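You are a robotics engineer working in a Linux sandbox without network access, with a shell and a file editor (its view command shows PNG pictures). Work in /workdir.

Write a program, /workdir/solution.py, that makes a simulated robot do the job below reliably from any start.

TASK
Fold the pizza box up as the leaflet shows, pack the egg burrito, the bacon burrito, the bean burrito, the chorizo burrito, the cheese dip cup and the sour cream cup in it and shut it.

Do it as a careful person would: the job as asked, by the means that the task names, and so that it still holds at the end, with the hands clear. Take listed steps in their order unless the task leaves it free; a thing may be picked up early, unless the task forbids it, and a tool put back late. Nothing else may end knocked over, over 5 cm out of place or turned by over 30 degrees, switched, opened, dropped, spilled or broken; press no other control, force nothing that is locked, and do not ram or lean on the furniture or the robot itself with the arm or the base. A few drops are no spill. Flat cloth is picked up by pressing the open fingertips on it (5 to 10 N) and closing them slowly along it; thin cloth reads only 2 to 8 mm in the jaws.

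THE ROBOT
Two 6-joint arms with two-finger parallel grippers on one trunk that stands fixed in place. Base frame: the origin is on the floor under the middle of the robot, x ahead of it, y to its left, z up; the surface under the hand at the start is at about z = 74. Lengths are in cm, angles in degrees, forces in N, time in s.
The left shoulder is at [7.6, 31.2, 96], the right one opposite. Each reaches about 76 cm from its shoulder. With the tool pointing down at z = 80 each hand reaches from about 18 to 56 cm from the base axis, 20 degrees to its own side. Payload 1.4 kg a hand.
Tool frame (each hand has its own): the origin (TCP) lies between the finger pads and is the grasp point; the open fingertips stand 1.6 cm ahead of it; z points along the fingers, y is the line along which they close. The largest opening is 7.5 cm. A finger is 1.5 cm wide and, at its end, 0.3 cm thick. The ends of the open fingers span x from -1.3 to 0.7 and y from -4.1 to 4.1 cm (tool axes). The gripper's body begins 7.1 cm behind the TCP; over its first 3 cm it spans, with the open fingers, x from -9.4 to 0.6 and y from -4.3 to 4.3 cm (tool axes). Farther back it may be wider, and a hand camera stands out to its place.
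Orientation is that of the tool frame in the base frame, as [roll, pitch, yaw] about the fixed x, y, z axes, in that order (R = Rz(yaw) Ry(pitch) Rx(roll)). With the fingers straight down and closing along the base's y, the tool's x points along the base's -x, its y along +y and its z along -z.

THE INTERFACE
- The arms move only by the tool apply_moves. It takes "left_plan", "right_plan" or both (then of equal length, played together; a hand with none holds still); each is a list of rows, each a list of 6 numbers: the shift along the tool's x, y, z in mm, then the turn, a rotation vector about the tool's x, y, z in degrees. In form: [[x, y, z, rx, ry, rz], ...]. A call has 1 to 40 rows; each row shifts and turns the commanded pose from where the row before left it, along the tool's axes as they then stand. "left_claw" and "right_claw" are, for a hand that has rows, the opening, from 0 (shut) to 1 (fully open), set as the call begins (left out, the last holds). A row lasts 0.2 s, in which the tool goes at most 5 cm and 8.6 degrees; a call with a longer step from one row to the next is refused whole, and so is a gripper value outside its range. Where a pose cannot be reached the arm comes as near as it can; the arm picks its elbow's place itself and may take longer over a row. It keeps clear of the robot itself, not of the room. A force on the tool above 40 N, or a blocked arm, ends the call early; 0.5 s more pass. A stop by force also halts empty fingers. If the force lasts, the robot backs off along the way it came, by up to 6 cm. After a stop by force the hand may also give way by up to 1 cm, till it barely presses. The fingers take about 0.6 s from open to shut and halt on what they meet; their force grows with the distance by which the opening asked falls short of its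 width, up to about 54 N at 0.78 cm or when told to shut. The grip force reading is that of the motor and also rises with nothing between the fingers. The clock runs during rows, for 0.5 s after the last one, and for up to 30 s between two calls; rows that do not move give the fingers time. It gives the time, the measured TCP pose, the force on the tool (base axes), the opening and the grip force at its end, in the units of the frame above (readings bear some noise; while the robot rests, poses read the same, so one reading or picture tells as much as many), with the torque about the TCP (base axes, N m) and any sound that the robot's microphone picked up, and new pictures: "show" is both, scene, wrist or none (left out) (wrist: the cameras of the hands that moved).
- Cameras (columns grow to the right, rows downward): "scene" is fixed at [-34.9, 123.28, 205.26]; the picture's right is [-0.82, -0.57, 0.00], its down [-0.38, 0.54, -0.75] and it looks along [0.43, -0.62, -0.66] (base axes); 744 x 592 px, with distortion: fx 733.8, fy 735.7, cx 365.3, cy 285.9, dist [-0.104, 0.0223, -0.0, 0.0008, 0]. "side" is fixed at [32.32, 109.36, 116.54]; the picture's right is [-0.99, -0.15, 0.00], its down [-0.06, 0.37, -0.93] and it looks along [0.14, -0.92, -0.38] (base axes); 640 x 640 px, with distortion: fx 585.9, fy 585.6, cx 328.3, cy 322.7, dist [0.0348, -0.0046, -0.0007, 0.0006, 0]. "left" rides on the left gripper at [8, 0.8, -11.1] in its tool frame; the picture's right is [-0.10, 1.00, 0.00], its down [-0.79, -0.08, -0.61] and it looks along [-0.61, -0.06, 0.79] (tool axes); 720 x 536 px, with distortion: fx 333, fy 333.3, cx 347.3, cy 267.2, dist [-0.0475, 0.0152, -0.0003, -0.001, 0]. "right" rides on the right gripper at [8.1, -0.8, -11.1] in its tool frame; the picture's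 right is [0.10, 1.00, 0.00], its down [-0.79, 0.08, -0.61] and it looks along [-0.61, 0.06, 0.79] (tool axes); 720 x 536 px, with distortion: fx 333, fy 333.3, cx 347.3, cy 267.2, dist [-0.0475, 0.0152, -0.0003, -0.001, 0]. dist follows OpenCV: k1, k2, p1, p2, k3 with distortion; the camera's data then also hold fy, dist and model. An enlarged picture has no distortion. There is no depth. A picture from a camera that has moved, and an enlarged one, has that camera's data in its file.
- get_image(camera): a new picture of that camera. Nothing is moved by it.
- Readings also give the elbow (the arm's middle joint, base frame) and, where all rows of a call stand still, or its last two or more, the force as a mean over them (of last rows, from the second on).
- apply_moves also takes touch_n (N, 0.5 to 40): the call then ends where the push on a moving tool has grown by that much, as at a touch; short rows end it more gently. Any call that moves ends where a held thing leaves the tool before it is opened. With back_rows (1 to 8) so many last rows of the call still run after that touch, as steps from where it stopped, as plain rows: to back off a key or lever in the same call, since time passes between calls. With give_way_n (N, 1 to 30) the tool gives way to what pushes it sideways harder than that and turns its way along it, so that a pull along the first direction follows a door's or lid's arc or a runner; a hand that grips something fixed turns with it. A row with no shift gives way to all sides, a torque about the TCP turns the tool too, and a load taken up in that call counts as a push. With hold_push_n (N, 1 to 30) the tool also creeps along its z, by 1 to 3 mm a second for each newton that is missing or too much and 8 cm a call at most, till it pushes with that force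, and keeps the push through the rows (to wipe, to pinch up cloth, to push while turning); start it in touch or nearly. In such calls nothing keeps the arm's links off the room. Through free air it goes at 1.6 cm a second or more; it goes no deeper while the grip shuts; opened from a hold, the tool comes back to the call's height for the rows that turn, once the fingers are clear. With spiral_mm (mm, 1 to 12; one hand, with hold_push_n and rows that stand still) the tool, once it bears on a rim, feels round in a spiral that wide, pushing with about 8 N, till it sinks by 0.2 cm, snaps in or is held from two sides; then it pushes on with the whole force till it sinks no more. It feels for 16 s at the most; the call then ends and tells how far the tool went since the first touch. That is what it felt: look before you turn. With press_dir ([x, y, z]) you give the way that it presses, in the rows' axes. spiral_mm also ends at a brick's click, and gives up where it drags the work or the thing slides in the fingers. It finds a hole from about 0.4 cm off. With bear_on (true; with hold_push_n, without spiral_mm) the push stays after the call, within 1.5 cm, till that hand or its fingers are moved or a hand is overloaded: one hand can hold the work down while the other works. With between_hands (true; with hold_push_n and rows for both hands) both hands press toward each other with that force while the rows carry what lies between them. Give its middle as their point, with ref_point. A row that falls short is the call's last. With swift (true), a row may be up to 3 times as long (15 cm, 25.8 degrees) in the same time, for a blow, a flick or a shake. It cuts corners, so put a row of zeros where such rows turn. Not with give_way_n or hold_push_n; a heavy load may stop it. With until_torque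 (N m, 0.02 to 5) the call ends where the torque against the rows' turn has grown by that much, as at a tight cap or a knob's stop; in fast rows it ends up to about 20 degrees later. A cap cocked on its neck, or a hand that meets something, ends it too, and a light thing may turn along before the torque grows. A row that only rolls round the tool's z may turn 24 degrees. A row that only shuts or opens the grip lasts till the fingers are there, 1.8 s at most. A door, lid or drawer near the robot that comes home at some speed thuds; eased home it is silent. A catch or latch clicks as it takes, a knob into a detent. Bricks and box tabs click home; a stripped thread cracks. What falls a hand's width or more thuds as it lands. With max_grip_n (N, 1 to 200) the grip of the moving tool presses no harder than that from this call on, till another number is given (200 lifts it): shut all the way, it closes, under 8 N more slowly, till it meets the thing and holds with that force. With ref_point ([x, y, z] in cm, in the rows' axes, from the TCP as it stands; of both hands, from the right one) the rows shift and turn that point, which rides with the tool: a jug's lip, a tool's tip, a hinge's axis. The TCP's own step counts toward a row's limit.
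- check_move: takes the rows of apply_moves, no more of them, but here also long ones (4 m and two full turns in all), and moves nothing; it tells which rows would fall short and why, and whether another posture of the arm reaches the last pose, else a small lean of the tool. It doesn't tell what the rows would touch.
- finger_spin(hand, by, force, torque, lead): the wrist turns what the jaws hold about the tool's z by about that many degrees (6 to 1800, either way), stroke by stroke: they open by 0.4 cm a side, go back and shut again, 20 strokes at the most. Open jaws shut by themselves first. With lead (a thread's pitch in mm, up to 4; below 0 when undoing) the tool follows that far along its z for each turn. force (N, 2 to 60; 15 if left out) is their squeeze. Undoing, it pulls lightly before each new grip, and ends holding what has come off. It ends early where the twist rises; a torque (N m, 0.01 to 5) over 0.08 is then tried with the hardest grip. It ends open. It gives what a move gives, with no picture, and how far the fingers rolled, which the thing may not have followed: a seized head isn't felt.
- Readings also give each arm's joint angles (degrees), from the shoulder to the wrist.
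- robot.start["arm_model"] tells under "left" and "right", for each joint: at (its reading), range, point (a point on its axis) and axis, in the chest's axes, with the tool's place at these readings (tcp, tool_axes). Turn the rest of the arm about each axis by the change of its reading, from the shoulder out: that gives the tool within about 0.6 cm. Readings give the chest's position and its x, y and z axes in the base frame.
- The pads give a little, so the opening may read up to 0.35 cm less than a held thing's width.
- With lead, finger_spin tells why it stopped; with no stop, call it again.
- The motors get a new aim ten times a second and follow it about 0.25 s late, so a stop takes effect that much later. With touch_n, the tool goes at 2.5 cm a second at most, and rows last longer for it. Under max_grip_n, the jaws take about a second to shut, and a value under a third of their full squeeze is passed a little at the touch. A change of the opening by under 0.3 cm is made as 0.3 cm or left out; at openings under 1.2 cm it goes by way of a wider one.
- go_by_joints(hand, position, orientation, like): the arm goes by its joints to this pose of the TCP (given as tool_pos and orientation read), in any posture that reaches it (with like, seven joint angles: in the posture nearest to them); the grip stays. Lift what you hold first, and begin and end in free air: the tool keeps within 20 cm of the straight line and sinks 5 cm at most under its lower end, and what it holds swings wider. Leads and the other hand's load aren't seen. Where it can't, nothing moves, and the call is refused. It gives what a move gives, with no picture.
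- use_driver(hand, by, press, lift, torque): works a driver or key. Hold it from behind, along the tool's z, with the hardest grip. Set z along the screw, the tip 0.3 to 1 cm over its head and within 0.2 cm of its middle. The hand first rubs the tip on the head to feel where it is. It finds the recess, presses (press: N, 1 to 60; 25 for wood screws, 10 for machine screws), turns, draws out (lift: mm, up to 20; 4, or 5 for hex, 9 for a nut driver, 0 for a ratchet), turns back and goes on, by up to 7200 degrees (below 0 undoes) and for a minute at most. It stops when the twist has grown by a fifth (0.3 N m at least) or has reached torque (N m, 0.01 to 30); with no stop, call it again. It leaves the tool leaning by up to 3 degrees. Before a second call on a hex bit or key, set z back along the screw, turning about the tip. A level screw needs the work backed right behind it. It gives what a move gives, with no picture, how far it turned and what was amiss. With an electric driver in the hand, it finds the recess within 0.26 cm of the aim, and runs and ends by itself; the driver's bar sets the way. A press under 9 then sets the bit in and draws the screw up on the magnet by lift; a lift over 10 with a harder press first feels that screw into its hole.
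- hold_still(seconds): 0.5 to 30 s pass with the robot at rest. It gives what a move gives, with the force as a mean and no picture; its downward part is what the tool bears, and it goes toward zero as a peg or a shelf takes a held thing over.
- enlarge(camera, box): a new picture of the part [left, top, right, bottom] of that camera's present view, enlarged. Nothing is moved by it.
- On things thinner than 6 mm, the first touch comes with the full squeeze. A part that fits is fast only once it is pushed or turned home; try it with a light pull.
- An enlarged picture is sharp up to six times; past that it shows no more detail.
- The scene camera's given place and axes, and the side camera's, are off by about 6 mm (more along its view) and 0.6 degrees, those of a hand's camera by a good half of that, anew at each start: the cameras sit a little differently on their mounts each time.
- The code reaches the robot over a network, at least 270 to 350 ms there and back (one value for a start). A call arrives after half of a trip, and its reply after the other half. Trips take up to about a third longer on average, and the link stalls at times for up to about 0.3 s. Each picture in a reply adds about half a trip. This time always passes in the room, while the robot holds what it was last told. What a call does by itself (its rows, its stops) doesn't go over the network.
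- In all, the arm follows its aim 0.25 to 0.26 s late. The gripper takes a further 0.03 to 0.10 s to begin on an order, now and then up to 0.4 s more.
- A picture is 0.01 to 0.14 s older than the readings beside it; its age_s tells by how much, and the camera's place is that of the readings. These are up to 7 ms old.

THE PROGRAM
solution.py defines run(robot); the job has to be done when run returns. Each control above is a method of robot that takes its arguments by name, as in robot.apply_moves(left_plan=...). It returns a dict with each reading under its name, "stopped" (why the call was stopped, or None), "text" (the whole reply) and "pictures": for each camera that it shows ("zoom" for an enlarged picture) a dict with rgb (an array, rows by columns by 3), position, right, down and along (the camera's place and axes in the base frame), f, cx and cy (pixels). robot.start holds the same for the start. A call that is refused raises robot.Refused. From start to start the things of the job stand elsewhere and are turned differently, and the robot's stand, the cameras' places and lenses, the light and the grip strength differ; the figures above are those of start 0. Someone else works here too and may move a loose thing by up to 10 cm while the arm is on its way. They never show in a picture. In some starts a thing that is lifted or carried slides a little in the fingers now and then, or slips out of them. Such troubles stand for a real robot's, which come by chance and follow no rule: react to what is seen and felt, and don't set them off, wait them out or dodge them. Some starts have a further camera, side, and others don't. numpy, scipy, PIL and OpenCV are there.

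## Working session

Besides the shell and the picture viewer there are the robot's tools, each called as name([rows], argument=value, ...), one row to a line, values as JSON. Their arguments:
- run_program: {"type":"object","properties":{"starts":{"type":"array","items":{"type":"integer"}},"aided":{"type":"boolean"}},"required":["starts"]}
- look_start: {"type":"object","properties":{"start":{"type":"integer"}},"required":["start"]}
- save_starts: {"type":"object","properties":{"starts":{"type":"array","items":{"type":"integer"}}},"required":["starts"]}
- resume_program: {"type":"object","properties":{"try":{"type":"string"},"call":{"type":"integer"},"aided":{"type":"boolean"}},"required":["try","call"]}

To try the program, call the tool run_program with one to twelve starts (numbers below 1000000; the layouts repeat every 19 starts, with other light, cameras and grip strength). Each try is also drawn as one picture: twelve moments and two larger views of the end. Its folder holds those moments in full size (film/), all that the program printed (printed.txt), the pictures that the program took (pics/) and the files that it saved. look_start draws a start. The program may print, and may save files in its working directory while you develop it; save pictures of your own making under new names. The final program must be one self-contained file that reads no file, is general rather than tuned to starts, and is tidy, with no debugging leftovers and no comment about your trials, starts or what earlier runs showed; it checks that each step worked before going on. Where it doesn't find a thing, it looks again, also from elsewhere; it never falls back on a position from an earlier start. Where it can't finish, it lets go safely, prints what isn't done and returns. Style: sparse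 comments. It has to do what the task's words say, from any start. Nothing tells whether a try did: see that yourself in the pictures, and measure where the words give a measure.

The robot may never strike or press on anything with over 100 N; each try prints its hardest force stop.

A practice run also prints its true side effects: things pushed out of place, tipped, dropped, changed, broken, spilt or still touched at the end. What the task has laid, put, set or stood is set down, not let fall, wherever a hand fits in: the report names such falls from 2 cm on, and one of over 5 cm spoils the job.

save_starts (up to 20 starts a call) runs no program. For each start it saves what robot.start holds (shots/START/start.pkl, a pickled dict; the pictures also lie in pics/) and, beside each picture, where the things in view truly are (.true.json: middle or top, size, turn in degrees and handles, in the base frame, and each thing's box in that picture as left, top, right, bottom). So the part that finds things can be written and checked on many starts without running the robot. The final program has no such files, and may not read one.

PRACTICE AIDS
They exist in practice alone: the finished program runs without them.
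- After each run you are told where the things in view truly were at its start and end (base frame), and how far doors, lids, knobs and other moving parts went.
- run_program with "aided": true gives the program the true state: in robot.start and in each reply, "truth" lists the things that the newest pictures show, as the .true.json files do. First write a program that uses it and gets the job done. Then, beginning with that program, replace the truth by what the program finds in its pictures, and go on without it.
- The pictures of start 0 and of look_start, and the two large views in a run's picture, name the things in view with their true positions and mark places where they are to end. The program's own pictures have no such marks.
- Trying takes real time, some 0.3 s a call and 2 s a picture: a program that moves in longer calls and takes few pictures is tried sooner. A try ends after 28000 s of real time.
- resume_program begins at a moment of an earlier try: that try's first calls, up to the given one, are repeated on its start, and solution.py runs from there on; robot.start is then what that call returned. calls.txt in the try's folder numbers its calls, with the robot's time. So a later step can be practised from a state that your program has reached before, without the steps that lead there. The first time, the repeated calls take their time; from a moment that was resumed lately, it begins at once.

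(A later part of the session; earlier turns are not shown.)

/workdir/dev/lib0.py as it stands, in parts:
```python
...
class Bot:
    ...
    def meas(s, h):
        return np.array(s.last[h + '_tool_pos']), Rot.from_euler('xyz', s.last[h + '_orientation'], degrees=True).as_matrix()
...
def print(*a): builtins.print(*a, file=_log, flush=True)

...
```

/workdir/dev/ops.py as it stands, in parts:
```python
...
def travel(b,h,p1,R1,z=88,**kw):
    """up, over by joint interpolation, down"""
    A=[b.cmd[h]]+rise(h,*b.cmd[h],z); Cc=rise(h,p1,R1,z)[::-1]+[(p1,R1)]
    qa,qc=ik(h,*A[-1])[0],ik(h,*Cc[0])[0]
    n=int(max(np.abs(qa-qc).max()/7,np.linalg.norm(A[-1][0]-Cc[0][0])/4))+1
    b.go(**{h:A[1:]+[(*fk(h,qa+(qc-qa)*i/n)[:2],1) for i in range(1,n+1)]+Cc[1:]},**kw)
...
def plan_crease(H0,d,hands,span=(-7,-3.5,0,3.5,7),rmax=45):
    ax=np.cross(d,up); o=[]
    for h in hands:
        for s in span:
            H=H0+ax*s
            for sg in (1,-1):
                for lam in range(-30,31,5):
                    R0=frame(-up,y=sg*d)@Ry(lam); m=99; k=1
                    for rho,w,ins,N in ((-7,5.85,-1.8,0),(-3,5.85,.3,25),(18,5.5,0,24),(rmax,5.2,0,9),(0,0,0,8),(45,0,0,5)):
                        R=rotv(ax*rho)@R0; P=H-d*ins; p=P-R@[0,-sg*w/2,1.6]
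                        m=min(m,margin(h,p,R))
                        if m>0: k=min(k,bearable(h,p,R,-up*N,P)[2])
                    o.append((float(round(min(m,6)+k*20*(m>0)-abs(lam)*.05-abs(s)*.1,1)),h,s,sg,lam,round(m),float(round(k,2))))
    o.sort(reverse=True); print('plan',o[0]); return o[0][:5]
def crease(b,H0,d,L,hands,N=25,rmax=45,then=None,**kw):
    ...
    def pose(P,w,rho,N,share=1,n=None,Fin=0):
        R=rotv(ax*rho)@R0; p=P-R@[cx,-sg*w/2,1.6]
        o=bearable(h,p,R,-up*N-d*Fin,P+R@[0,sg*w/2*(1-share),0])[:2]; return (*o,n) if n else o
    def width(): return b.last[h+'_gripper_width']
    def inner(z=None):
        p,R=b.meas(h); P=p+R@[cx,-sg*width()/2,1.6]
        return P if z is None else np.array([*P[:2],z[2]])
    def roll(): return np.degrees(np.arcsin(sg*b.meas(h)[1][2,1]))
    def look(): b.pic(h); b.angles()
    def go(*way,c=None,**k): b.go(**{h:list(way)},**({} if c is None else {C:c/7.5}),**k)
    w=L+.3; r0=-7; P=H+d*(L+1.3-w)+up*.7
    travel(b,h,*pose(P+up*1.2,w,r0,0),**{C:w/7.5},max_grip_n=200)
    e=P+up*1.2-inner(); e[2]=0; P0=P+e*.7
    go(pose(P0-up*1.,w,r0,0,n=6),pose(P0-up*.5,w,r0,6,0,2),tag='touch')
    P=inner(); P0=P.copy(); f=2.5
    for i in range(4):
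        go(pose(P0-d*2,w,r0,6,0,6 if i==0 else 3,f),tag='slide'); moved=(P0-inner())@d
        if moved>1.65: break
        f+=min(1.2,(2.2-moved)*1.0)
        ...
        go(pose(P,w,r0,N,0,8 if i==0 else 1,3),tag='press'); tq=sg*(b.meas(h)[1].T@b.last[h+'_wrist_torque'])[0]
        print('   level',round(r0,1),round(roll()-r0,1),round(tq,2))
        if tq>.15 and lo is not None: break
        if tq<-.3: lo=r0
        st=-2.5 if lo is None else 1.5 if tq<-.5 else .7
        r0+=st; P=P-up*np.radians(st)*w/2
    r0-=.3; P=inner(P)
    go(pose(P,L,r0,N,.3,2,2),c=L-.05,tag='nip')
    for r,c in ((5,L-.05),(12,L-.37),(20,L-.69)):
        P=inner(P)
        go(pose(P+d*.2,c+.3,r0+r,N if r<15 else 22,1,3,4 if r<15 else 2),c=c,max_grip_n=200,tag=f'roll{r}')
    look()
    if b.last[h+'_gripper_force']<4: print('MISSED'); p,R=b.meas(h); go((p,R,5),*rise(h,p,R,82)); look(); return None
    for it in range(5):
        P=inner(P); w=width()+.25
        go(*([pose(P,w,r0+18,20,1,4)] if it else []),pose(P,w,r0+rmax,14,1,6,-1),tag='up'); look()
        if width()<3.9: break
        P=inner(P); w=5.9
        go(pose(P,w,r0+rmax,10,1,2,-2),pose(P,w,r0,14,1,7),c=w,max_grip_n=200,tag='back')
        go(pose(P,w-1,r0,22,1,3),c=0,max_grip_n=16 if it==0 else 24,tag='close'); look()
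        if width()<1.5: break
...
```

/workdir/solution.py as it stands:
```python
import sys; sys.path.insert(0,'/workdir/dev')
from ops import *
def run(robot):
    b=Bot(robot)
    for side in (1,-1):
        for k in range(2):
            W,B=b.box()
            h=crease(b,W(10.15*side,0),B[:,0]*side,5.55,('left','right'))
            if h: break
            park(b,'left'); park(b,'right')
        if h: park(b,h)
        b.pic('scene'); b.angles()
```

run_program(starts=[2,4,9,10], aided=true)

```text
start 2: the program crashed; ended at 80 s after 38 calls; force stops 0; side effects: none; picture: runs/035_start2/film.png
truly, at the start (base frame, cm): pizza box middle [39.3, 10.1, 74.1], turned 10.0 degrees; egg burrito middle [40.4, -35.8, 75.8], turned -17.0 degrees; pizza box inside top [39.2, 10.2, 74.3], turned 10.0 degrees; bacon burrito middle [45.0, -22.4, 75.8], turned -94.0 degrees; bean burrito middle [63.4, -6.7, 75.8], turned 169.0 degrees; chorizo burrito middle [72.7, -18.7, 75.8], turned -62.0 degrees; cheese dip cup middle [61.8, 46.1, 75.7], turned -45.0 degrees; sour cream cup middle [51.1, 52.0, 75.7], turned 108.0 degrees; pizza box lid flap middle [32.3, 48.2, 74.1], turned to 0.0 degrees (shut 90.0, open 0.0); pizza box lid middle [34.5, 36.0, 74.1], turned to 0.0 degrees (shut 90.0, open 0.0); pizza box left lid wing middle [22.8, 34.2, 74.1], turned to 0.0 degrees (shut 90.0, open 0.0); pizza box right lid wing middle [46.2, 38.5, 74.1], turned to 0.0 degrees (shut 90.0, open 0.0); pizza box back wall middle [36.8, 23.3, 74.1], turned to -0.0 degrees (shut 90.0, open 0.0); pizza box left back ear middle [24.2, 20.8, 74.1], turned to 0.0 degrees (shut 90.0, open 0.0); pizza box right back ear middle [49.6, 25.4, 74.1], turned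 to 0.0 degrees (shut 90.0, open 0.0); pizza box inner wall middle [42.8, -9.2, 74.1], turned to 0.0 degrees (shut 90.0, open 0.0)
truly, at the end (base frame, cm): pizza box middle [35.9, 10.0, 74.1], turned 9.0 degrees; egg burrito middle [40.4, -35.8, 75.8], turned -17.0 degrees; pizza box inside top [35.8, 10.2, 74.3], turned 9.0 degrees; bacon burrito middle [45.0, -22.4, 75.8], turned -94.0 degrees; bean burrito middle [63.4, -6.7, 75.8], turned 169.0 degrees; chorizo burrito middle [72.7, -18.7, 75.8], turned -62.0 degrees; cheese dip cup middle [61.8, 46.1, 75.7], turned -45.0 degrees; sour cream cup middle [51.1, 52.0, 75.7], turned 108.0 degrees; pizza box left side middle [23.1, 8.0, 74.2], turned to 0.0 degrees (shut 90.0, open 0.0); pizza box left front ear middle [25.2, -5.1, 74.2], turned to 0.0 degrees (shut 90.0, open 0.0); pizza box left back ear middle [21.0, 21.1, 74.2], turned to 0.0 degrees (shut 90.0, open 0.0); pizza box front wall middle [38.0, -3.3, 74.2], turned to 0.0 degrees (shut 90.0, open 0.0); pizza box back wall middle [33.7, 23.3, 74.2], turned to 0.0 degrees (shut 90.0, open 0.0); pizza box wall top middle [38.5, -6.3, 74.2], turned to 0.0 degrees (shut 90.0, open 0.0); pizza box inner wall middle [39.0, -9.3, 74.2], turned to 0.0 degrees (shut 90.0, open 0.0); pizza box left lid wing middle [19.9, 34.5, 74.2], turned to -0.0 degrees (shut 90.0, open 0.0)
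truly, parts that move: pizza box lid flap turns from 90 (shut) to 0 (open) degrees: 0 at the start, 0 to 0 on the way, 0 at the end; pizza box lid turns from 90 (shut) to 0 (open) degrees: 0 at the start, -0.1 to 0 on the way, -0 at the end; pizza box left lid wing turns from 90 (shut) to 0 (open) degrees: 0 at the start, 0 to 0 on the way, -0 at the end; pizza box right lid wing turns from 90 (shut) to 0 (open) degrees: 0 at the start, 0 to 0 on the way, 0 at the end; pizza box back wall turns from 90 (shut) to 0 (open) degrees: -0 at the start, -0 to 0.1 on the way, 0 at the end; pizza box left back ear turns from 90 (shut) to 0 (open) degrees: 0 at the start, 0 to 0 on the way, 0 at the end; pizza box right back ear turns from 90 (shut) to 0 (open) degrees: 0 at the start, 0 to 0.2 on the way, 0.2 at the end; pizza box inner wall turns from 90 (shut) to 0 (open) degrees: 0 at the start, 0 to 0 on the way, 0 at the end
Traceback (most recent call last):
  File "solution.py", line 8, in run
    h=crease(b,W(10.15*side,0),B[:,0]*side,5.55,('left','right'))
  File "/workdir/dev/ops.py", line 61, in crease
    travel(b,h,*pose(P+up*1.2,w,r0,0),**{C:w/7.5},max_grip_n=200)
    ~~~~~~^^^^^^^^^^^^^^^^^^^^^^^^^^^^^^^^^^^^^^^^^^^^^^^^^^^^^^^
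  File "/workdir/dev/ops.py", line 25, in travel
    b.go(**{h:A[1:]+[(*fk(h,qa+(qc-qa)*i/n)[:2],1) for i in range(1,n+1)]+Cc[1:]},**kw)
    ~~~~^^^^^^^^^^^^^^^^^^^^^^^^^^^^^^^^^^^^^^^^^^^^^^^^^^^^^^^^^^^^^^^^^^^^^^^^^^^^^^^
  File "/workdir/dev/lib0.py", line 114, in go
    if 'out of reach' in s.last['text']: raise RuntimeError('SHORT ' + tag)
                                         ^^^^^^^^^^^^^^^^^^^^^^^^^^^^^^^^^^
RuntimeError: SHORT

start 4: the program ran to its end; ended at 162 s after 83 calls; force stops 0; side effects: none; picture: runs/035_start4/film.png
truly, at the start (base frame, cm): pizza box middle [40.1, 2.4, 74.1], turned -9.0 degrees; egg burrito middle [31.4, -31.3, 75.8], turned 120.0 degrees; pizza box inside top [40.1, 2.5, 74.3], turned -9.0 degrees; bacon burrito middle [35.5, -43.1, 75.8], turned 25.0 degrees; bean burrito middle [54.1, -32.6, 75.8], turned -90.0 degrees; chorizo burrito middle [63.6, -29.2, 75.8], turned 80.0 degrees; cheese dip cup middle [68.0, 34.0, 75.7], turned -85.0 degrees; sour cream cup middle [59.7, 40.8, 75.7], turned -174.0 degrees; pizza box left lid wing middle [32.6, 30.6, 74.1], turned to 0.0 degrees (shut 90.0, open 0.0); pizza box lid flap middle [46.3, 40.7, 74.1], turned to 0.0 degrees (shut 90.0, open 0.0); pizza box lid middle [44.3, 28.4, 74.1], turned to 0.0 degrees (shut 90.0, open 0.0); pizza box left back ear middle [29.5, 17.5, 74.1], turned to 0.0 degrees (shut 90.0, open 0.0); pizza box back wall middle [42.3, 15.6, 74.1], turned to -0.0 degrees (shut 90.0, open 0.0); pizza box right lid wing middle [56.1, 26.8, 74.1], turned to 0.0 degrees (shut 90.0, open 0.0); peg tin middle [38.0, -94.0, 76.2], turned -90.0 degrees; pizza box inner wall middle [37.0, -16.9, 74.1], turned to -0.0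 degrees (shut 90.0, open 0.0)
truly, at the end (base frame, cm): pizza box middle [44.7, 1.7, 74.2], turned -3.0 degrees; egg burrito middle [31.4, -31.3, 75.8], turned 120.0 degrees; pizza box inside top [44.7, 1.9, 74.3], turned -3.0 degrees; bacon burrito middle [35.5, -43.1, 75.8], turned 25.0 degrees; bean burrito middle [54.1, -32.6, 75.8], turned -90.0 degrees; chorizo burrito middle [63.6, -29.2, 75.8], turned 80.0 degrees; cheese dip cup middle [68.0, 34.0, 75.7], turned -85.0 degrees; sour cream cup middle [59.7, 40.8, 75.7], turned -174.0 degrees; pizza box left lid wing middle [34.4, 29.1, 74.2], turned to 0.0 degrees (shut 90.0, open 0.0); pizza box lid flap middle [47.0, 40.4, 74.1], turned to 0.0 degrees (shut 90.0, open 0.0); pizza box lid middle [46.3, 28.0, 74.1], turned to 0.0 degrees (shut 90.0, open 0.0); pizza box left back ear middle [32.6, 15.7, 74.2], turned to 0.1 degrees (shut 90.0, open 0.0); pizza box inner wall middle [43.5, -17.8, 74.2], turned to -0.0 degrees (shut 90.0, open 0.0); pizza box wall top middle [43.7, -14.8, 74.2], turned to 0.0 degrees (shut 90.0, open 0.0); pizza box left front ear middle [31.0, -10.8, 74.2], turned to 0.1 degrees (shut 90.0, open 0.0); pizza box back wall middle [45.5, 15.1, 74.2], turned to -0.0 degrees (shut 90.0, open 0.0)
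truly, parts that move: pizza box left lid wing turns from 90 (shut) to 0 (open) degrees: 0 at the start, 0 to 0 on the way, 0 at the end; pizza box lid flap turns from 90 (shut) to 0 (open) degrees: 0 at the start, 0 to 0 on the way, 0 at the end; pizza box lid turns from 90 (shut) to 0 (open) degrees: 0 at the start, -0.1 to 0 on the way, 0 at the end; pizza box left back ear turns from 90 (shut) to 0 (open) degrees: 0 at the start, 0 to 0.1 on the way, 0.1 at the end; pizza box back wall turns from 90 (shut) to 0 (open) degrees: -0 at the start, -0 to 0.1 on the way, -0 at the end; pizza box right lid wing turns from 90 (shut) to 0 (open) degrees: 0 at the start, 0 to 0 on the way, 0 at the end; pizza box inner wall turns from 90 (shut) to 0 (open) degrees: -0 at the start, -0 to -0 on the way, -0 at the end; pizza box right front ear turns from 90 (shut) to 0 (open) degrees: -0 at the start, -0 to -0 on the way, 0 at the end

start 9: the program ran to its end; ended at 175 s after 92 calls; force stops 0; side effects: none; picture: runs/035_start9/film.png
truly, at the start (base frame, cm): pizza box middle [40.2, 9.0, 74.1], turned 7.0 degrees; egg burrito middle [34.5, -23.3, 75.8], turned 88.0 degrees; pizza box inside top [40.2, 9.2, 74.3], turned 7.0 degrees; bacon burrito middle [40.3, -34.7, 75.8], turned -174.0 degrees; bean burrito middle [53.6, -25.6, 75.8], turned -83.0 degrees; chorizo burrito middle [66.8, -27.0, 75.8], turned 76.0 degrees; cheese dip cup middle [55.1, 55.4, 75.7], turned -165.0 degrees; sour cream cup middle [65.9, 39.5, 75.7], turned 2.0 degrees; pizza box lid flap middle [35.5, 47.5, 74.1], turned to 0.0 degrees (shut 90.0, open 0.0); pizza box left lid wing middle [25.2, 34.1, 74.1], turned to 0.0 degrees (shut 90.0, open 0.0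); pizza box lid middle [37.0, 35.2, 74.1], turned to 0.0 degrees (shut 90.0, open 0.0); pizza box right lid wing middle [48.8, 37.0, 74.1], turned to 0.0 degrees (shut 90.0, open 0.0); pizza box left back ear middle [25.8, 20.6, 74.1], turned to 0.0 degrees (shut 90.0, open 0.0); pizza box back wall middle [38.6, 22.4, 74.1], turned to -0.0 degrees (shut 90.0, open 0.0); peg tin middle [43.0, -84.0, 76.2], turned -90.0 degrees; pizza box right back ear middle [51.4, 23.8, 74.1], turned to 0.0 degrees (shut 90.0, open 0.0)
truly, at the end (base frame, cm): pizza box middle [41.2, 10.1, 74.2], turned 11.0 degrees; egg burrito middle [34.5, -23.3, 75.8], turned 88.0 degrees; pizza box inside top [41.2, 10.3, 74.3], turned 11.0 degrees; bacon burrito middle [40.3, -34.7, 75.8], turned -174.0 degrees; bean burrito middle [53.6, -25.6, 75.8], turned -83.0 degrees; chorizo burrito middle [66.8, -27.0, 75.8], turned 76.0 degrees; cheese dip cup middle [55.1, 55.4, 75.7], turned -165.0 degrees; sour cream cup middle [65.9, 39.5, 75.7], turned 2.0 degrees; pizza box lid flap middle [34.0, 48.2, 74.2], turned to 0.0 degrees (shut 90.0, open 0.0); pizza box lid middle [36.3, 36.0, 74.2], turned to -0.0 degrees (shut 90.0, open 0.0); pizza box left lid wing middle [24.6, 34.2, 74.2], turned to 0.0 degrees (shut 90.0, open 0.0); pizza box right lid wing middle [47.9, 38.6, 74.2], turned to 0.0 degrees (shut 90.0, open 0.0); pizza box back wall middle [38.7, 23.3, 74.2], turned to 0.0 degrees (shut 90.0, open 0.0); pizza box left back ear middle [26.1, 20.8, 74.2], turned to 0.0 degrees (shut 90.0, open 0.0); pizza box right back ear middle [51.4, 25.6, 74.2], turned to 0.2 degrees (shut 90.0, open 0.0); pizza box left side middle [28.5, 7.7, 74.2], turned to -0.0 degrees (shut 90.0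, open 0.0)
truly, parts that move: pizza box lid flap turns from 90 (shut) to 0 (open) degrees: 0 at the start, 0 to 0 on the way, 0 at the end; pizza box left lid wing turns from 90 (shut) to 0 (open) degrees: 0 at the start, 0 to 0 on the way, 0 at the end; pizza box lid turns from 90 (shut) to 0 (open) degrees: 0 at the start, -0.1 to 0 on the way, -0 at the end; pizza box right lid wing turns from 90 (shut) to 0 (open) degrees: 0 at the start, 0 to 0 on the way, 0 at the end; pizza box left back ear turns from 90 (shut) to 0 (open) degrees: 0 at the start, 0 to 0 on the way, 0 at the end; pizza box back wall turns from 90 (shut) to 0 (open) degrees: -0 at the start, -0 to 0.1 on the way, 0 at the end; pizza box right back ear turns from 90 (shut) to 0 (open) degrees: 0 at the start, 0 to 0.2 on the way, 0.2 at the end; pizza box right side turns from 90 (shut) to 0 (open) degrees: 0 at the start, 0 to 0.1 on the way, 0.1 at the end

start 10: the program ran to its end; ended at 155 s after 82 calls; force stops 0; side effects: none; picture: runs/035_start10/film.png
truly, at the start (base frame, cm): pizza box middle [39.1, -0.7, 74.1], turned 25.0 degrees; egg burrito middle [30.6, -44.4, 75.8], turned -110.0 degrees; pizza box inside top [39.0, -0.6, 74.3], turned 25.0 degrees; bacon burrito middle [26.3, -29.7, 75.8], turned 110.0 degrees; bean burrito middle [58.6, -35.5, 75.8], turned 59.0 degrees; chorizo burrito middle [43.3, -40.5, 75.8], turned 118.0 degrees; cheese dip cup middle [61.8, 28.2, 75.7], turned -179.0 degrees; sour cream cup middle [72.3, 32.2, 75.7], turned -144.0 degrees; pizza box right lid wing middle [38.5, 28.5, 74.1], turned to 0.0 degrees (shut 90.0, open 0.0); pizza box lid flap middle [22.6, 34.4, 74.1], turned to 0.0 degrees (shut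 90.0, open 0.0); pizza box lid middle [27.9, 23.1, 74.1], turned to 0.0 degrees (shut 90.0, open 0.0); pizza box right back ear middle [45.2, 16.7, 74.1], turned to 0.0 degrees (shut 90.0, open 0.0); pizza box left lid wing middle [17.0, 18.4, 74.1], turned to 0.0 degrees (shut 90.0, open 0.0); pizza box back wall middle [33.4, 11.4, 74.1], turned to -0.0 degrees (shut 90.0, open 0.0); peg tin middle [38.0, -94.0, 76.2], turned -90.0 degrees; pizza box left front ear middle [33.1, -18.2, 74.1], turned to -0.0 degrees (shut 90.0, open 0.0)
truly, at the end (base frame, cm): pizza box middle [37.5, -1.2, 74.1], turned 24.0 degrees; egg burrito middle [30.6, -44.4, 75.8], turned -110.0 degrees; pizza box inside top [37.4, -1.0, 74.3], turned 24.0 degrees; bacon burrito middle [26.3, -29.7, 75.8], turned 110.0 degrees; bean burrito middle [58.6, -35.5, 75.8], turned 59.0 degrees; chorizo burrito middle [43.3, -40.5, 75.8], turned 118.0 degrees; cheese dip cup middle [61.8, 28.2, 75.7], turned -179.0 degrees; sour cream cup middle [72.3, 32.2, 75.7], turned -144.0 degrees; pizza box lid flap middle [21.6, 34.1, 74.1], turned to 0.0 degrees (shut 90.0, open 0.0); pizza box right lid wing middle [37.4, 28.0, 74.2], turned to 0.0 degrees (shut 90.0, open 0.0); pizza box lid middle [26.7, 22.8, 74.2], turned to -0.0 degrees (shut 90.0, open 0.0); pizza box left front ear middle [31.2, -18.6, 74.2], turned to 0.1 degrees (shut 90.0, open 0.0); pizza box inner wall middle [45.6, -19.0, 74.2], turned to -0.0 degrees (shut 90.0, open 0.0); pizza box left lid wing middle [15.7, 18.2, 74.2], turned to -0.0 degrees (shut 90.0, open 0.0); pizza box wall top middle [44.3, -16.3, 74.2], turned to -0.0 degrees (shut 90.0, open 0.0); pizza box right back ear middle [43.8, 16.2, 74.2], turned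 to 0.2 degrees (shut 90.0, open 0.0)
truly, parts that move: pizza box right lid wing turns from 90 (shut) to 0 (open) degrees: 0 at the start, 0 to 0 on the way, 0 at the end; pizza box lid flap turns from 90 (shut) to 0 (open) degrees: 0 at the start, 0 to 0 on the way, 0 at the end; pizza box lid turns from 90 (shut) to 0 (open) degrees: 0 at the start, -0.1 to 0 on the way, -0 at the end; pizza box right back ear turns from 90 (shut) to 0 (open) degrees: 0 at the start, 0 to 0.2 on the way, 0.2 at the end; pizza box left lid wing turns from 90 (shut) to 0 (open) degrees: 0 at the start, 0 to 0 on the way, -0 at the end; pizza box back wall turns from 90 (shut) to 0 (open) degrees: -0 at the start, -0 to 0.1 on the way, 0 at the end; pizza box left front ear turns from 90 (shut) to 0 (open) degrees: -0 at the start, -0 to 0.1 on the way, 0.1 at the end; pizza box right side turns from 90 (shut) to 0 (open) degrees: 0 at the start, 0 to 0.1 on the way, 0 at the end
```

```bash
cd /workdir; grep -v TXT runs/035_start10/log.txt | head -48 | cut -c1-150
```

```text
plan (25.1, 'left', -3.5, 1, -10, 7, 1.0)
#1  l p=[50.7  8.5 77.9] err=[0.1 0.1 0.7] F=[ 0.5 -0.1 -2.4] w=5.92 g=0.1
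#2 touch l p=[50.7  8.5 75.8] err=[ 1.  -0.3  2.4] F=[-0.  -0.  -7.3] w=5.88 g=0.2
#3 slide l p=[49.8  8.2 75.8] err=[3.4 0.5 2.2] F=[-4.3 -2.4 -5.8] w=5.92 g=0.8
#4 slide l p=[49.5  8.1 75.7] err=[4.  0.7 2.2] F=[-4.9 -2.6 -5.9] w=5.92 g=0.9
#5 slide l p=[49.5  8.1 75.7] err=[4.6 0.8 2.2] F=[-5.8 -3.  -6.1] w=5.92 g=1.3
#6 slide l p=[49.2  8.  75.8] err=[4.9 0.8 2.2] F=[-6.1 -3.  -6.3] w=5.95 g=1.9
     [38.3, -1.0, 74.1] 25.0 0
#8 press l p=[49.1  8.2 75.4] err=[ 6.5 -1.7  7.7] F=[ -4.   -2.5 -24.2] w=5.88 g=0.0
   level -4 -1.5 0.59
#9 press l p=[49.3  8.1 75.5] err=[ 6.1 -1.7  7.9] F=[ -2.6  -1.5 -24.9] w=5.88 g=0.1
   level -6.5 0.5 -0.63
#10 press l p=[49.1  8.1 75.4] err=[ 6.3 -1.7  7.7] F=[ -3.3  -1.9 -24.4] w=5.88 g=0.1
   level -5.0 -0.6 0.61
#11 nip l p=[49.   8.1 75.4] err=[ 5.2 -2.   7.7] F=[ -1.9  -1.1 -24.6] w=5.44 g=0.0
#12 roll5 l p=[48.9  8.1 75.5] err=[ 6.1 -2.1  7.5] F=[ -2.7  -1.2 -24.2] w=5.44 g=0.0
#13 roll12 l p=[48.5  8.  75.7] err=[ 7.6 -2.3  7.2] F=[ -3.4  -1.7 -23. ] w=5.07 g=0.0
#14 roll20 l p=[48.2  7.9 75.8] err=[ 6.9 -2.5  6.4] F=[ -2.   -0.7 -19.3] w=4.73 g=0.1
     [38.4, -0.9, 74.1] 25.0 0
MISSED
#16  l p=[48.1  8.2 81.2] err=[-0.   0.3 -0.8] F=[-0.8 -0.2  2.9] w=4.79 g=0.0
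     [38.3, -0.9, 74.1] 25.0 0
#18  l p=[30.4 42.3 94.8] err=[ 0.4  0.3 -0.2] F=[-0.2 -0.5  1.5] w=4.79 g=0.0
#19  r p=[ 30.  -42.2  94.8] err=[-0.  -0.2 -0.2] F=[1.2 0.9 2.5] w=7.51 g=0.1
plan (25.3, 'left', -7, 1, 0, 6, 1.0)
#20  l p=[48.4 12.1 78. ] err=[0.3 0.4 0.8] F=[-0.9 -0.1 -3.2] w=5.88 g=0.0
#21 touch l p=[48.2 11.8 75.8] err=[0.7 0.2 2.3] F=[-1.  -0.3 -7.5] w=5.88 g=0.0
#22 slide l p=[47.5 11.6 75.9] err=[3.1 0.9 2. ] F=[-4.4 -2.7 -5.8] w=5.88 g=0.1
#23 slide l p=[47.2 11.5 75.8] err=[3.5 1.  1.9] F=[-5.4 -2.7 -6.2] w=5.88 g=0.7
#24 slide l p=[47.1 11.5 75.8] err=[4.2 1.2 1.9] F=[-6.1 -3.2 -6.1] w=5.92 g=1.6
#25 slide l p=[47.  11.5 75.8] err=[4.8 1.3 1.9] F=[-7.  -3.6 -6.2] w=5.92 g=2.0
     [37.6, -1.2, 74.1] 25.0 0
#27 press l p=[47.  11.5 75.6] err=[ 4.8 -0.2  7.3] F=[ -4.5  -1.9 -24.7] w=5.85 g=0.1
   level -4 -1.0 0.57
#28 press l p=[47.2 11.5 75.6] err=[ 4.3 -0.2  7.4] F=[ -3.3  -0.8 -25.4] w=5.85 g=0.1
   level -6.5 0.7 -0.52
#29 press l p=[47.  11.6 75.5] err=[ 4.5 -0.1  7.2] F=[ -4.   -1.6 -24.4] w=5.85 g=0.0
   level -5.0 -0.7 0.43
#30 nip l p=[46.9 11.5 75.5] err=[ 3.4 -0.4  7.2] F=[ -2.4  -0.9 -24.4] w=5.44 g=0.0
#31 roll5 l p=[46.8 11.5 75.6] err=[ 4.1 -0.4  7. ] F=[ -3.6  -1.1 -24.2] w=5.41 g=0.2
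#32 roll12 l p=[46.4 11.4 75.8] err=[ 5.6 -0.6  6.7] F=[ -3.8  -1.6 -23. ] w=5.07 g=0.0
#33 roll20 l p=[46.2 11.2 76.1] err=[ 5.3 -0.9  5.9] F=[ -2.4  -0.7 -19.9] w=4.69 g=0.1
     [37.6, -1.1, 74.1] 25.0 0
MISSED
#35  l p=[46.1 11.7 81.3] err=[-0.1  0.5 -0.7] F=[-0.8 -0.8  2.4] w=4.76 g=0.0
     [37.6, -1.1, 74.1] 25.0 0
#37  l p=[30.3 42.2 94.8] err=[ 0.3  0.2 -0.2] F=[-0.2 -0.1  1.9] w=4.76 g=0.1
#38  r p=[ 29.9 -42.1  94.8] err=[-0.1 -0.1 -0.2] F=[0.8 0.6 2.2] w=7.51 g=0.1
```

```bash
cd /workdir; ls runs/035_start10/pics | grep png | tr '\n' ' '; python - <<'EOF'
import cv2,numpy as np,glob
fs=sorted(glob.glob('/workdir/runs/035_start10/pics/0*_left.png'))[1:7]
ims=[cv2.imread(f)[170:430,130:600] for f in fs]
for im,f in zip(ims,fs): cv2.putText(im,f[-12:-4],(4,16),0,0.55,(0,0,255),2)
cv2.imwrite('/tmp/a.png',np.vstack([np.hstack(ims[:3]),np.hstack(ims[3:6])]))
EOF
```

```text
000_left.png 000_right.png 000_scene.png 000_side.png 009_left.png 019_left.png 021_left.png 033_left.png 043_left.png 045_left.png 049_scene.png 058_left.png 070_left.png 073_left.png 085_left.png 096_left.png 099_left.png 102_scene.png 
```

View /tmp/a.png

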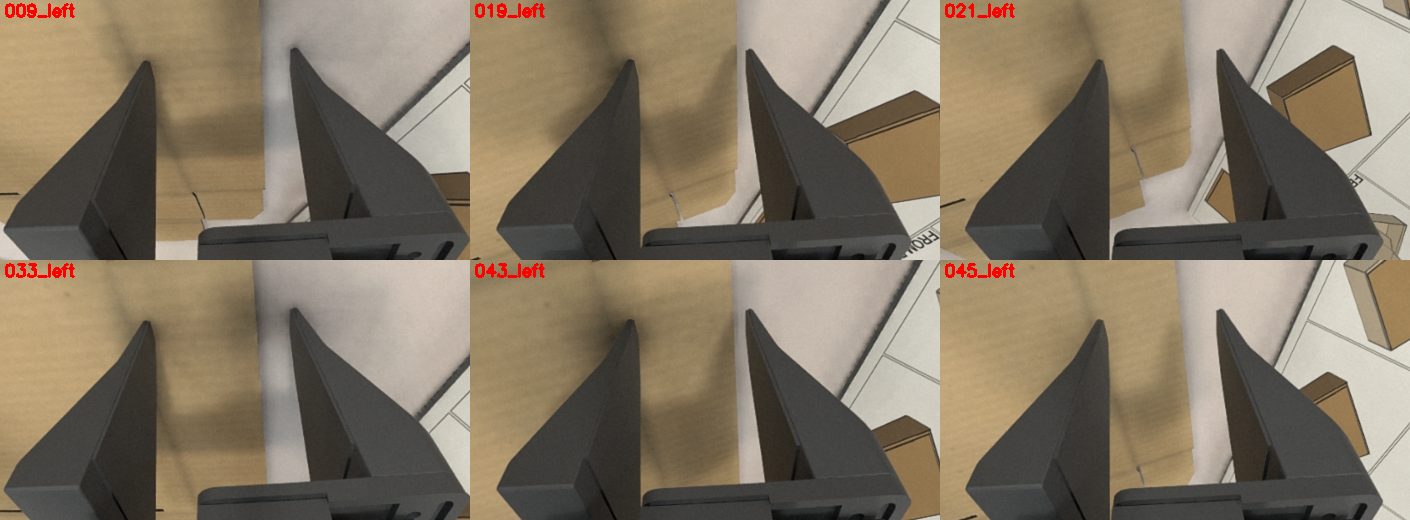

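```bash
cd /workdir; python - <<'EOF'
s=open('/workdir/dev/ops.py').read()
a=s.index("    w=L+.3; r0=-7"); e=s.index("    for r,c in ((5,L-.05)")
s=s[:a]+'''    w=L+.9; r0=-12; P=H+d*(L+1.1-w)+up*1.3
    travel(b,h,*pose(P+up*1.2,w,r0,0),**{C:w/7.5},max_grip_n=200)
    e=P+up*1.2-inner(); e[2]=0; P0=P+e*.7
    go(pose(P0-up*1.,w,r0,0,n=6),pose(P0-up*.5,w,r0,3,0,2),tag='touch')
    P=inner(); P0=P.copy(); f=2.5
    for i in range(4):
        go(pose(P0-d*1.8,w,r0,3,0,6 if i==0 else 3,f),tag='slide'); moved=(P0-inner())@d
        if moved>1.5: break
        f+=min(1.2,(2.-moved)*1.2)
    look()
    P=inner(); lo=None; r0=-6; P=P-up*np.radians(6)*w
    for i in range(12):
        go(pose(P,w,r0,N,0,8 if i==0 else 1,2),tag='press'); tq=sg*(b.meas(h)[1].T@b.last[h+'_wrist_torque'])[0]
        print('   level',round(r0,1),round(roll()-r0,1),round(tq,2))
        if tq>-.1 and lo is not None: break
        if tq<-.3: lo=r0
        st=-2. if lo is None else 1.2 if tq<-.55 else .5
        r0+=st; P=P-up*np.radians(st)*w/2
    r0-=max(0,tq-.1); look()
    go(pose(P,w-.2,r0,N,0,4,2),c=0,max_grip_n=7,tag='nip'); look()
    for i in range(6):
        w=width()
        if w<L+.65: break
        P=inner(P); go(pose(P+d*.2,w-.3,r0,N,0.1,2,1),c=w-.42,max_grip_n=200,tag='slide')
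'''+s[e:]
s=s.replace("((-7,5.85,-1.8,0),","((-12,6.4,-1.6,0),")
open('/workdir/dev/ops.py','w').write(s)
EOF
sed -i "s/for k in range(2):/for k in range(1):/; s/            park(b,'left'); park(b,'right')/            return/" solution.py
for s in 4 10 1; do python dev/dry.py $s 2>&1 | tail -1; grep -E 'plan' /tmp/dry/log.txt; done
```

```text
dry ok
plan (15.9, 'right', 7, -1, -30, 3, 0.75)
plan (22.9, 'left', 7, 1, 5, 4, 1.0)
dry ok
plan (24.9, 'left', -3.5, 1, -15, 7, 1.0)
plan (25.1, 'left', -3.5, -1, -10, 7, 1.0)
dry ok
plan (25.6, 'left', -3.5, 1, 0, 6, 1.0)
plan (-5.9, 'right', -7, -1, 20, -4, 1.0)
```

run_program(starts=[10], aided=true)

```text
start 10: the program ran to its end; ended at 35 s after 18 calls; force stops 0; side effects: none; picture: runs/036_start10/film.png
truly, at the start (base frame, cm): pizza box middle [39.1, -0.7, 74.1], turned 25.0 degrees; egg burrito middle [30.6, -44.4, 75.8], turned -110.0 degrees; pizza box inside top [39.0, -0.6, 74.3], turned 25.0 degrees; bacon burrito middle [26.3, -29.7, 75.8], turned 110.0 degrees; bean burrito middle [58.6, -35.5, 75.8], turned 59.0 degrees; chorizo burrito middle [43.3, -40.5, 75.8], turned 118.0 degrees; cheese dip cup middle [61.8, 28.2, 75.7], turned -179.0 degrees; sour cream cup middle [72.3, 32.2, 75.7], turned -144.0 degrees; pizza box right lid wing middle [38.5, 28.5, 74.1], turned to 0.0 degrees (shut 90.0, open 0.0); pizza box lid flap middle [22.6, 34.4, 74.1], turned to 0.0 degrees (shut 90.0, open 0.0); pizza box lid middle [27.9, 23.1, 74.1], turned to 0.0 degrees (shut 90.0, open 0.0); pizza box right back ear middle [45.2, 16.7, 74.1], turned to 0.0 degrees (shut 90.0, open 0.0); pizza box left lid wing middle [17.0, 18.4, 74.1], turned to 0.0 degrees (shut 90.0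, open 0.0); pizza box back wall middle [33.4, 11.4, 74.1], turned to -0.0 degrees (shut 90.0, open 0.0); peg tin middle [38.0, -94.0, 76.2], turned -90.0 degrees; pizza box left front ear middle [33.1, -18.2, 74.1], turned to -0.0 degrees (shut 90.0, open 0.0)
truly, at the end (base frame, cm): pizza box middle [38.2, -1.1, 74.1], turned 24.0 degrees; egg burrito middle [30.6, -44.4, 75.8], turned -110.0 degrees; pizza box inside top [38.1, -0.9, 74.3], turned 24.0 degrees; bacon burrito middle [26.3, -29.7, 75.8], turned 110.0 degrees; bean burrito middle [58.6, -35.5, 75.8], turned 59.0 degrees; chorizo burrito middle [43.3, -40.5, 75.8], turned 118.0 degrees; cheese dip cup middle [61.8, 28.2, 75.7], turned -179.0 degrees; sour cream cup middle [72.3, 32.2, 75.7], turned -144.0 degrees; pizza box right side middle [49.9, 4.2, 74.2], turned to 1.4 degrees (shut 90.0, open 0.0); pizza box right back ear middle [44.5, 16.3, 74.2], turned to 0.1 degrees (shut 90.0, open 0.0); pizza box back wall middle [32.6, 11.2, 74.2], turned to 0.1 degrees (shut 90.0, open 0.0); pizza box right front ear middle [55.4, -7.8, 74.2], turned to 0.2 degrees (shut 90.0, open 0.0); pizza box front wall middle [43.7, -13.3, 74.2], turned to 0.1 degrees (shut 90.0, open 0.0); pizza box leaflet middle [69.9, 1.5, 87.3], turned -83.0 degrees; pizza box right lid wing middle [38.0, 28.2, 74.2], turned to 0.0 degrees (shut 90.0, open 0.0); pizza box wall top middle [45.0, -16.1, 74.2], turned to -0.0 degrees (shut 90.0, open 0.0)
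truly, parts that move: pizza box right lid wing turns from 90 (shut) to 0 (open) degrees: 0 at the start, 0 to 0 on the way, 0 at the end; pizza box lid flap turns from 90 (shut) to 0 (open) degrees: 0 at the start, 0 to 0 on the way, 0 at the end; pizza box lid turns from 90 (shut) to 0 (open) degrees: 0 at the start, 0 to 0 on the way, 0 at the end; pizza box right back ear turns from 90 (shut) to 0 (open) degrees: 0 at the start, 0 to 0.1 on the way, 0.1 at the end; pizza box left lid wing turns from 90 (shut) to 0 (open) degrees: 0 at the start, 0 to 0 on the way, 0 at the end; pizza box back wall turns from 90 (shut) to 0 (open) degrees: -0 at the start, -0 to 0.2 on the way, 0.1 at the end; pizza box left front ear turns from 90 (shut) to 0 (open) degrees: -0 at the start, -0 to -0 on the way, -0 at the end; pizza box right side turns from 90 (shut) to 0 (open) degrees: 0 at the start, 0 to 1.4 on the way, 1.4 at the end
```

```bash
cd /workdir; grep -v TXT runs/036_start10/log.txt | head -78 | cut -c1-150
```

```text
plan (24.9, 'left', -3.5, 1, -15, 7, 1.0)
#1  l p=[50.3  8.4 78.3] err=[0.2 0.  0.9] F=[ 0.5 -0.1 -3.1] w=6.49 g=0.1
#2 touch l p=[50.2  8.4 76.2] err=[ 0.6 -0.2  1.5] F=[ 0.2 -0.  -4.5] w=6.49 g=0.2
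#3 slide l p=[49.7  8.3 76. ] err=[3.2 0.8 1. ] F=[-4.6 -2.6 -2.4] w=6.53 g=1.6
#4 slide l p=[49.6  8.2 76. ] err=[3.9 0.9 1.1] F=[-5.3 -2.8 -2.6] w=6.53 g=1.4
#5 slide l p=[49.   7.9 76.1] err=[4.2 0.9 1.1] F=[-5.6 -2.7 -3.1] w=6.53 g=2.2
#6 slide l p=[48.6  7.7 76.2] err=[4.3 0.8 1.2] F=[-5.3 -2.7 -3.5] w=6.53 g=1.1
     [38.9, -0.8, 74.2] 25.0 0
#8 press l p=[47.9  7.8 75.4] err=[ 5.9 -2.8  7.1] F=[ -1.1  -0.7 -22.9] w=6.46 g=0.2
   level -6 -0.0 -0.6
#9 press l p=[47.8  7.8 75.4] err=[ 6.2 -2.8  7. ] F=[ -1.9  -1.1 -22.9] w=6.46 g=0.0
   level -4.8 -0.7 0.58
     [38.4, -1.0, 74.1] 24.0 0
#11 nip l p=[48.1  7.7 75.5] err=[ 6.3 -2.8  7.2] F=[ -2.   -1.1 -23.4] w=6.12 g=7.3
     [38.3, -1.0, 74.1] 24.0 0
#13 roll5 l p=[47.8  7.9 75.5] err=[ 7.1 -2.9  6.7] F=[ -3.2  -1.5 -22.4] w=5.47 g=0.0
#14 roll12 l p=[47.3  7.8 75.6] err=[ 8.  -3.1  6.3] F=[ -3.3  -0.9 -20.2] w=5.1 g=0.0
#15 roll20 l p=[47.1  7.6 75.9] err=[ 7.9 -3.5  6. ] F=[ -2.7   0.  -17.2] w=4.73 g=0.1
    rs=1 [38.2, -1.1, 74.1] 24.0 0
MISSED
#17  l p=[46.9  7.9 81.1] err=[-0.2  0.4 -0.9] F=[-1.4  0.2  2.9] w=4.79 g=0.1
    rs=1 [38.2, -1.1, 74.1] 24.0 0
```

```bash
cd /workdir; python - <<'EOF'
s=open('/workdir/dev/ops.py').read()
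a=s.index("    go(pose(P,w-.2,r0,N,0,4,2),c=0,max_grip_n=7"); e=s.index("    if b.last[h+'_gripper_force']<4")
s=s[:a]+'''    go(pose(P,w-.2,r0,N,0,4,2),c=0,max_grip_n=7,tag='nip')
    P=inner(P); w=width()
    go(pose(P,w,r0,N,.1,3,3),pose(P+d*.2,w-.2,r0+3,N,1,6,4),pose(P+d*(w-L),L,r0+18,N-2,1,6,3),c=0,max_grip_n=15,tag='lift'); look()
'''+s[e:]
s=s.replace("r0-=max(0,tq-.1); look()","r0-=max(0,tq-.1)")
open('/workdir/dev/ops.py','w').write(s)
EOF
for s in 10 2 9 12 15; do python dev/dry.py $s 2>&1 | tail -1; grep -E 'plan' /tmp/dry/log.txt; done
```

```text
dry ok
plan (24.9, 'left', -3.5, 1, -15, 7, 1.0)
plan (25.1, 'left', -3.5, -1, -10, 7, 1.0)
dry ok
plan (24.3, 'left', -7, 1, -15, 6, 1.0)
plan (23.5, 'left', -7, -1, -10, 5, 1.0)
dry ok
plan (20.8, 'left', -7, 1, -30, 6, 0.85)
plan (23.4, 'left', 0, -1, -5, 4, 1.0)
dry ok
plan (24.6, 'left', -7, 1, -15, 9, 1.0)
plan (25.8, 'left', 0, -1, -5, 7, 1.0)
dry ok
plan (24.6, 'left', -7, 1, -15, 8, 1.0)
plan (24.1, 'left', 0, -1, -15, 6, 0.95)
```

run_program(starts=[10,12], aided=true)

```text
start 10: the program ran to its end; ended at 105 s after 52 calls; force stops 0; side effects: none; picture: runs/037_start10/film.png
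truly, at the start (base frame, cm): pizza box middle [39.1, -0.7, 74.1], turned 25.0 degrees; egg burrito middle [30.6, -44.4, 75.8], turned -110.0 degrees; pizza box inside top [39.0, -0.6, 74.3], turned 25.0 degrees; bacon burrito middle [26.3, -29.7, 75.8], turned 110.0 degrees; bean burrito middle [58.6, -35.5, 75.8], turned 59.0 degrees; chorizo burrito middle [43.3, -40.5, 75.8], turned 118.0 degrees; cheese dip cup middle [61.8, 28.2, 75.7], turned -179.0 degrees; sour cream cup middle [72.3, 32.2, 75.7], turned -144.0 degrees; pizza box right lid wing middle [38.5, 28.5, 74.1], turned to 0.0 degrees (shut 90.0, open 0.0); pizza box lid flap middle [22.6, 34.4, 74.1], turned to 0.0 degrees (shut 90.0, open 0.0); pizza box lid middle [27.9, 23.1, 74.1], turned to 0.0 degrees (shut 90.0, open 0.0); pizza box right back ear middle [45.2, 16.7, 74.1], turned to 0.0 degrees (shut 90.0, open 0.0); pizza box left lid wing middle [17.0, 18.4, 74.1], turned to 0.0 degrees (shut 90.0, open 0.0); pizza box back wall middle [33.4, 11.4, 74.1], turned to -0.0 degrees (shut 90.0, open 0.0); peg tin middle [38.0, -94.0, 76.2], turned -90.0 degrees; pizza box left front ear middle [33.1, -18.2, 74.1], turned to -0.0 degrees (shut 90.0, open 0.0)
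truly, at the end (base frame, cm): pizza box middle [34.8, -0.8, 74.2], turned 21.0 degrees; egg burrito middle [30.6, -44.4, 75.8], turned -110.0 degrees; pizza box inside top [34.8, -0.7, 74.3], turned 21.0 degrees; bacon burrito middle [26.3, -29.7, 75.8], turned 110.0 degrees; bean burrito middle [58.6, -35.5, 75.8], turned 59.0 degrees; chorizo burrito middle [43.3, -40.5, 75.8], turned 118.0 degrees; cheese dip cup middle [61.8, 28.2, 75.7], turned -179.0 degrees; sour cream cup middle [72.3, 32.2, 75.7], turned -144.0 degrees; pizza box lid flap middle [20.9, 35.4, 74.1], turned to 0.0 degrees (shut 90.0, open 0.0); pizza box right lid wing middle [36.3, 28.4, 74.2], turned to 0.1 degrees (shut 90.0, open 0.0); pizza box lid middle [25.4, 23.7, 74.1], turned to 0.0 degrees (shut 90.0, open 0.0); pizza box left lid wing middle [14.1, 19.8, 74.1], turned to -0.0 degrees (shut 90.0, open 0.0); pizza box right back ear middle [42.1, 16.2, 74.3], turned to 0.1 degrees (shut 90.0, open 0.0); pizza box back wall middle [30.0, 11.7, 74.2], turned to -0.0 degrees (shut 90.0, open 0.0); pizza box left back ear middle [18.0, 6.9, 74.3], turned to 0.0 degrees (shut 90.0, open 0.0); peg tin middle [38.0, -94.0, 76.2], turned -90.0 degrees
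truly, parts that move: pizza box right lid wing turns from 90 (shut) to 0 (open) degrees: 0 at the start, 0 to 0.1 on the way, 0.1 at the end; pizza box lid flap turns from 90 (shut) to 0 (open) degrees: 0 at the start, 0 to 0 on the way, 0 at the end; pizza box lid turns from 90 (shut) to 0 (open) degrees: 0 at the start, 0 to 0 on the way, 0 at the end; pizza box right back ear turns from 90 (shut) to 0 (open) degrees: 0 at the start, 0 to 0.1 on the way, 0.1 at the end; pizza box left lid wing turns from 90 (shut) to 0 (open) degrees: 0 at the start, 0 to 0 on the way, -0 at the end; pizza box back wall turns from 90 (shut) to 0 (open) degrees: -0 at the start, -0 to 0.1 on the way, -0 at the end; pizza box left front ear turns from 90 (shut) to 0 (open) degrees: -0 at the start, -0 to -0 on the way, 0 at the end; pizza box right side turns from 90 (shut) to 0 (open) degrees: 0 at the start, 0 to 18.1 on the way, 3.8 at the end

start 12: the program crashed; ended at 51 s after 23 calls; force stops 0; side effects: none; picture: runs/037_start12/film.png
truly, at the start (base frame, cm): pizza box middle [42.4, 4.9, 74.1], turned 25.0 degrees; egg burrito middle [23.3, -27.3, 75.8], turned 67.0 degrees; pizza box inside top [42.3, 5.0, 74.3], turned 25.0 degrees; bacon burrito middle [33.0, -33.0, 75.8], turned -87.0 degrees; bean burrito middle [45.8, -33.4, 75.8], turned -81.0 degrees; chorizo burrito middle [54.0, -26.2, 75.8], turned 93.0 degrees; cheese dip cup middle [59.8, 47.0, 75.7], turned -111.0 degrees; sour cream cup middle [42.2, 47.1, 75.7], turned 170.0 degrees; pizza box left front ear middle [36.3, -12.6, 74.1], turned to -0.0 degrees (shut 90.0, open 0.0); pizza box wall top middle [49.4, -10.1, 74.1], turned to -0.0 degrees (shut 90.0, open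 0.0); pizza box inner wall middle [50.7, -12.8, 74.1], turned to -0.0 degrees (shut 90.0, open 0.0); pizza box front wall middle [48.1, -7.3, 74.1], turned to -0.0 degrees (shut 90.0, open 0.0); pizza box lid flap middle [25.8, 39.9, 74.1], turned to 0.0 degrees (shut 90.0, open 0.0); pizza box left side middle [30.7, -0.6, 74.1], turned to 0.0 degrees (shut 90.0, open 0.0); pizza box lid middle [31.1, 28.7, 74.1], turned to 0.0 degrees (shut 90.0, open 0.0); pizza box right lid wing middle [41.7, 34.1, 74.1], turned to 0.0 degrees (shut 90.0, open 0.0)
truly, at the end (base frame, cm): pizza box middle [41.7, 5.3, 74.1], turned 26.0 degrees; egg burrito middle [23.3, -27.3, 75.8], turned 67.0 degrees; pizza box inside top [41.6, 5.5, 74.3], turned 26.0 degrees; bacon burrito middle [33.0, -33.0, 75.8], turned -87.0 degrees; bean burrito middle [45.8, -33.4, 75.8], turned -81.0 degrees; chorizo burrito middle [54.0, -26.2, 75.8], turned 93.0 degrees; cheese dip cup middle [59.8, 47.0, 75.7], turned -111.0 degrees; sour cream cup middle [42.2, 47.1, 75.7], turned 170.0 degrees; pizza box left side middle [30.1, -0.3, 74.2], turned to 0.0 degrees (shut 90.0, open 0.0); pizza box left front ear middle [35.9, -12.2, 74.2], turned to -0.0 degrees (shut 90.0, open 0.0); pizza box left back ear middle [24.3, 11.6, 74.2], turned to 0.0 degrees (shut 90.0, open 0.0); pizza box front wall middle [47.5, -6.7, 74.2], turned to 0.0 degrees (shut 90.0, open 0.0); pizza box back wall middle [35.8, 17.4, 74.2], turned to 0.0 degrees (shut 90.0, open 0.0); pizza box wall top middle [48.9, -9.5, 74.2], turned to -0.0 degrees (shut 90.0, open 0.0); pizza box inner wall middle [50.2, -12.2, 74.2], turned to -0.0 degrees (shut 90.0, open 0.0); pizza box right side middle [53.3, 11.0, 74.4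], turned to 5.9 degrees (shut 90.0, open 0.0)
truly, parts that move: pizza box left front ear turns from 90 (shut) to 0 (open) degrees: -0 at the start, -0 to -0 on the way, -0 at the end; pizza box wall top turns from 90 (shut) to 0 (open) degrees: -0 at the start, -0 to -0 on the way, -0 at the end; pizza box inner wall turns from 90 (shut) to 0 (open) degrees: -0 at the start, -0 to -0 on the way, -0 at the end; pizza box front wall turns from 90 (shut) to 0 (open) degrees: -0 at the start, -0 to 0.1 on the way, 0 at the end; pizza box lid flap turns from 90 (shut) to 0 (open) degrees: 0 at the start, 0 to 0 on the way, -0 at the end; pizza box left side turns from 90 (shut) to 0 (open) degrees: 0 at the start, 0 to 0 on the way, 0 at the end; pizza box lid turns from 90 (shut) to 0 (open) degrees: 0 at the start, -0.1 to 0 on the way, -0 at the end; pizza box right lid wing turns from 90 (shut) to 0 (open) degrees: 0 at the start, 0 to 0 on the way, 0 at the end
Traceback (most recent call last):
  File "solution.py", line 8, in run
    h=crease(b,W(10.15*side,0),B[:,0]*side,5.55,('left','right'))
  File "/workdir/dev/ops.py", line 61, in crease
    travel(b,h,*pose(P+up*1.2,w,r0,0),**{C:w/7.5},max_grip_n=200)
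    ~~~~~~^^^^^^^^^^^^^^^^^^^^^^^^^^^^^^^^^^^^^^^^^^^^^^^^^^^^^^^
  File "/workdir/dev/ops.py", line 25, in travel
    b.go(**{h:A[1:]+[(*fk(h,qa+(qc-qa)*i/n)[:2],1) for i in range(1,n+1)]+Cc[1:]},**kw)
    ~~~~^^^^^^^^^^^^^^^^^^^^^^^^^^^^^^^^^^^^^^^^^^^^^^^^^^^^^^^^^^^^^^^^^^^^^^^^^^^^^^^
  File "/workdir/dev/lib0.py", line 114, in go
    if 'out of reach' in s.last['text']: raise RuntimeError('SHORT ' + tag)
                                         ^^^^^^^^^^^^^^^^^^^^^^^^^^^^^^^^^^
RuntimeError: SHORT
```

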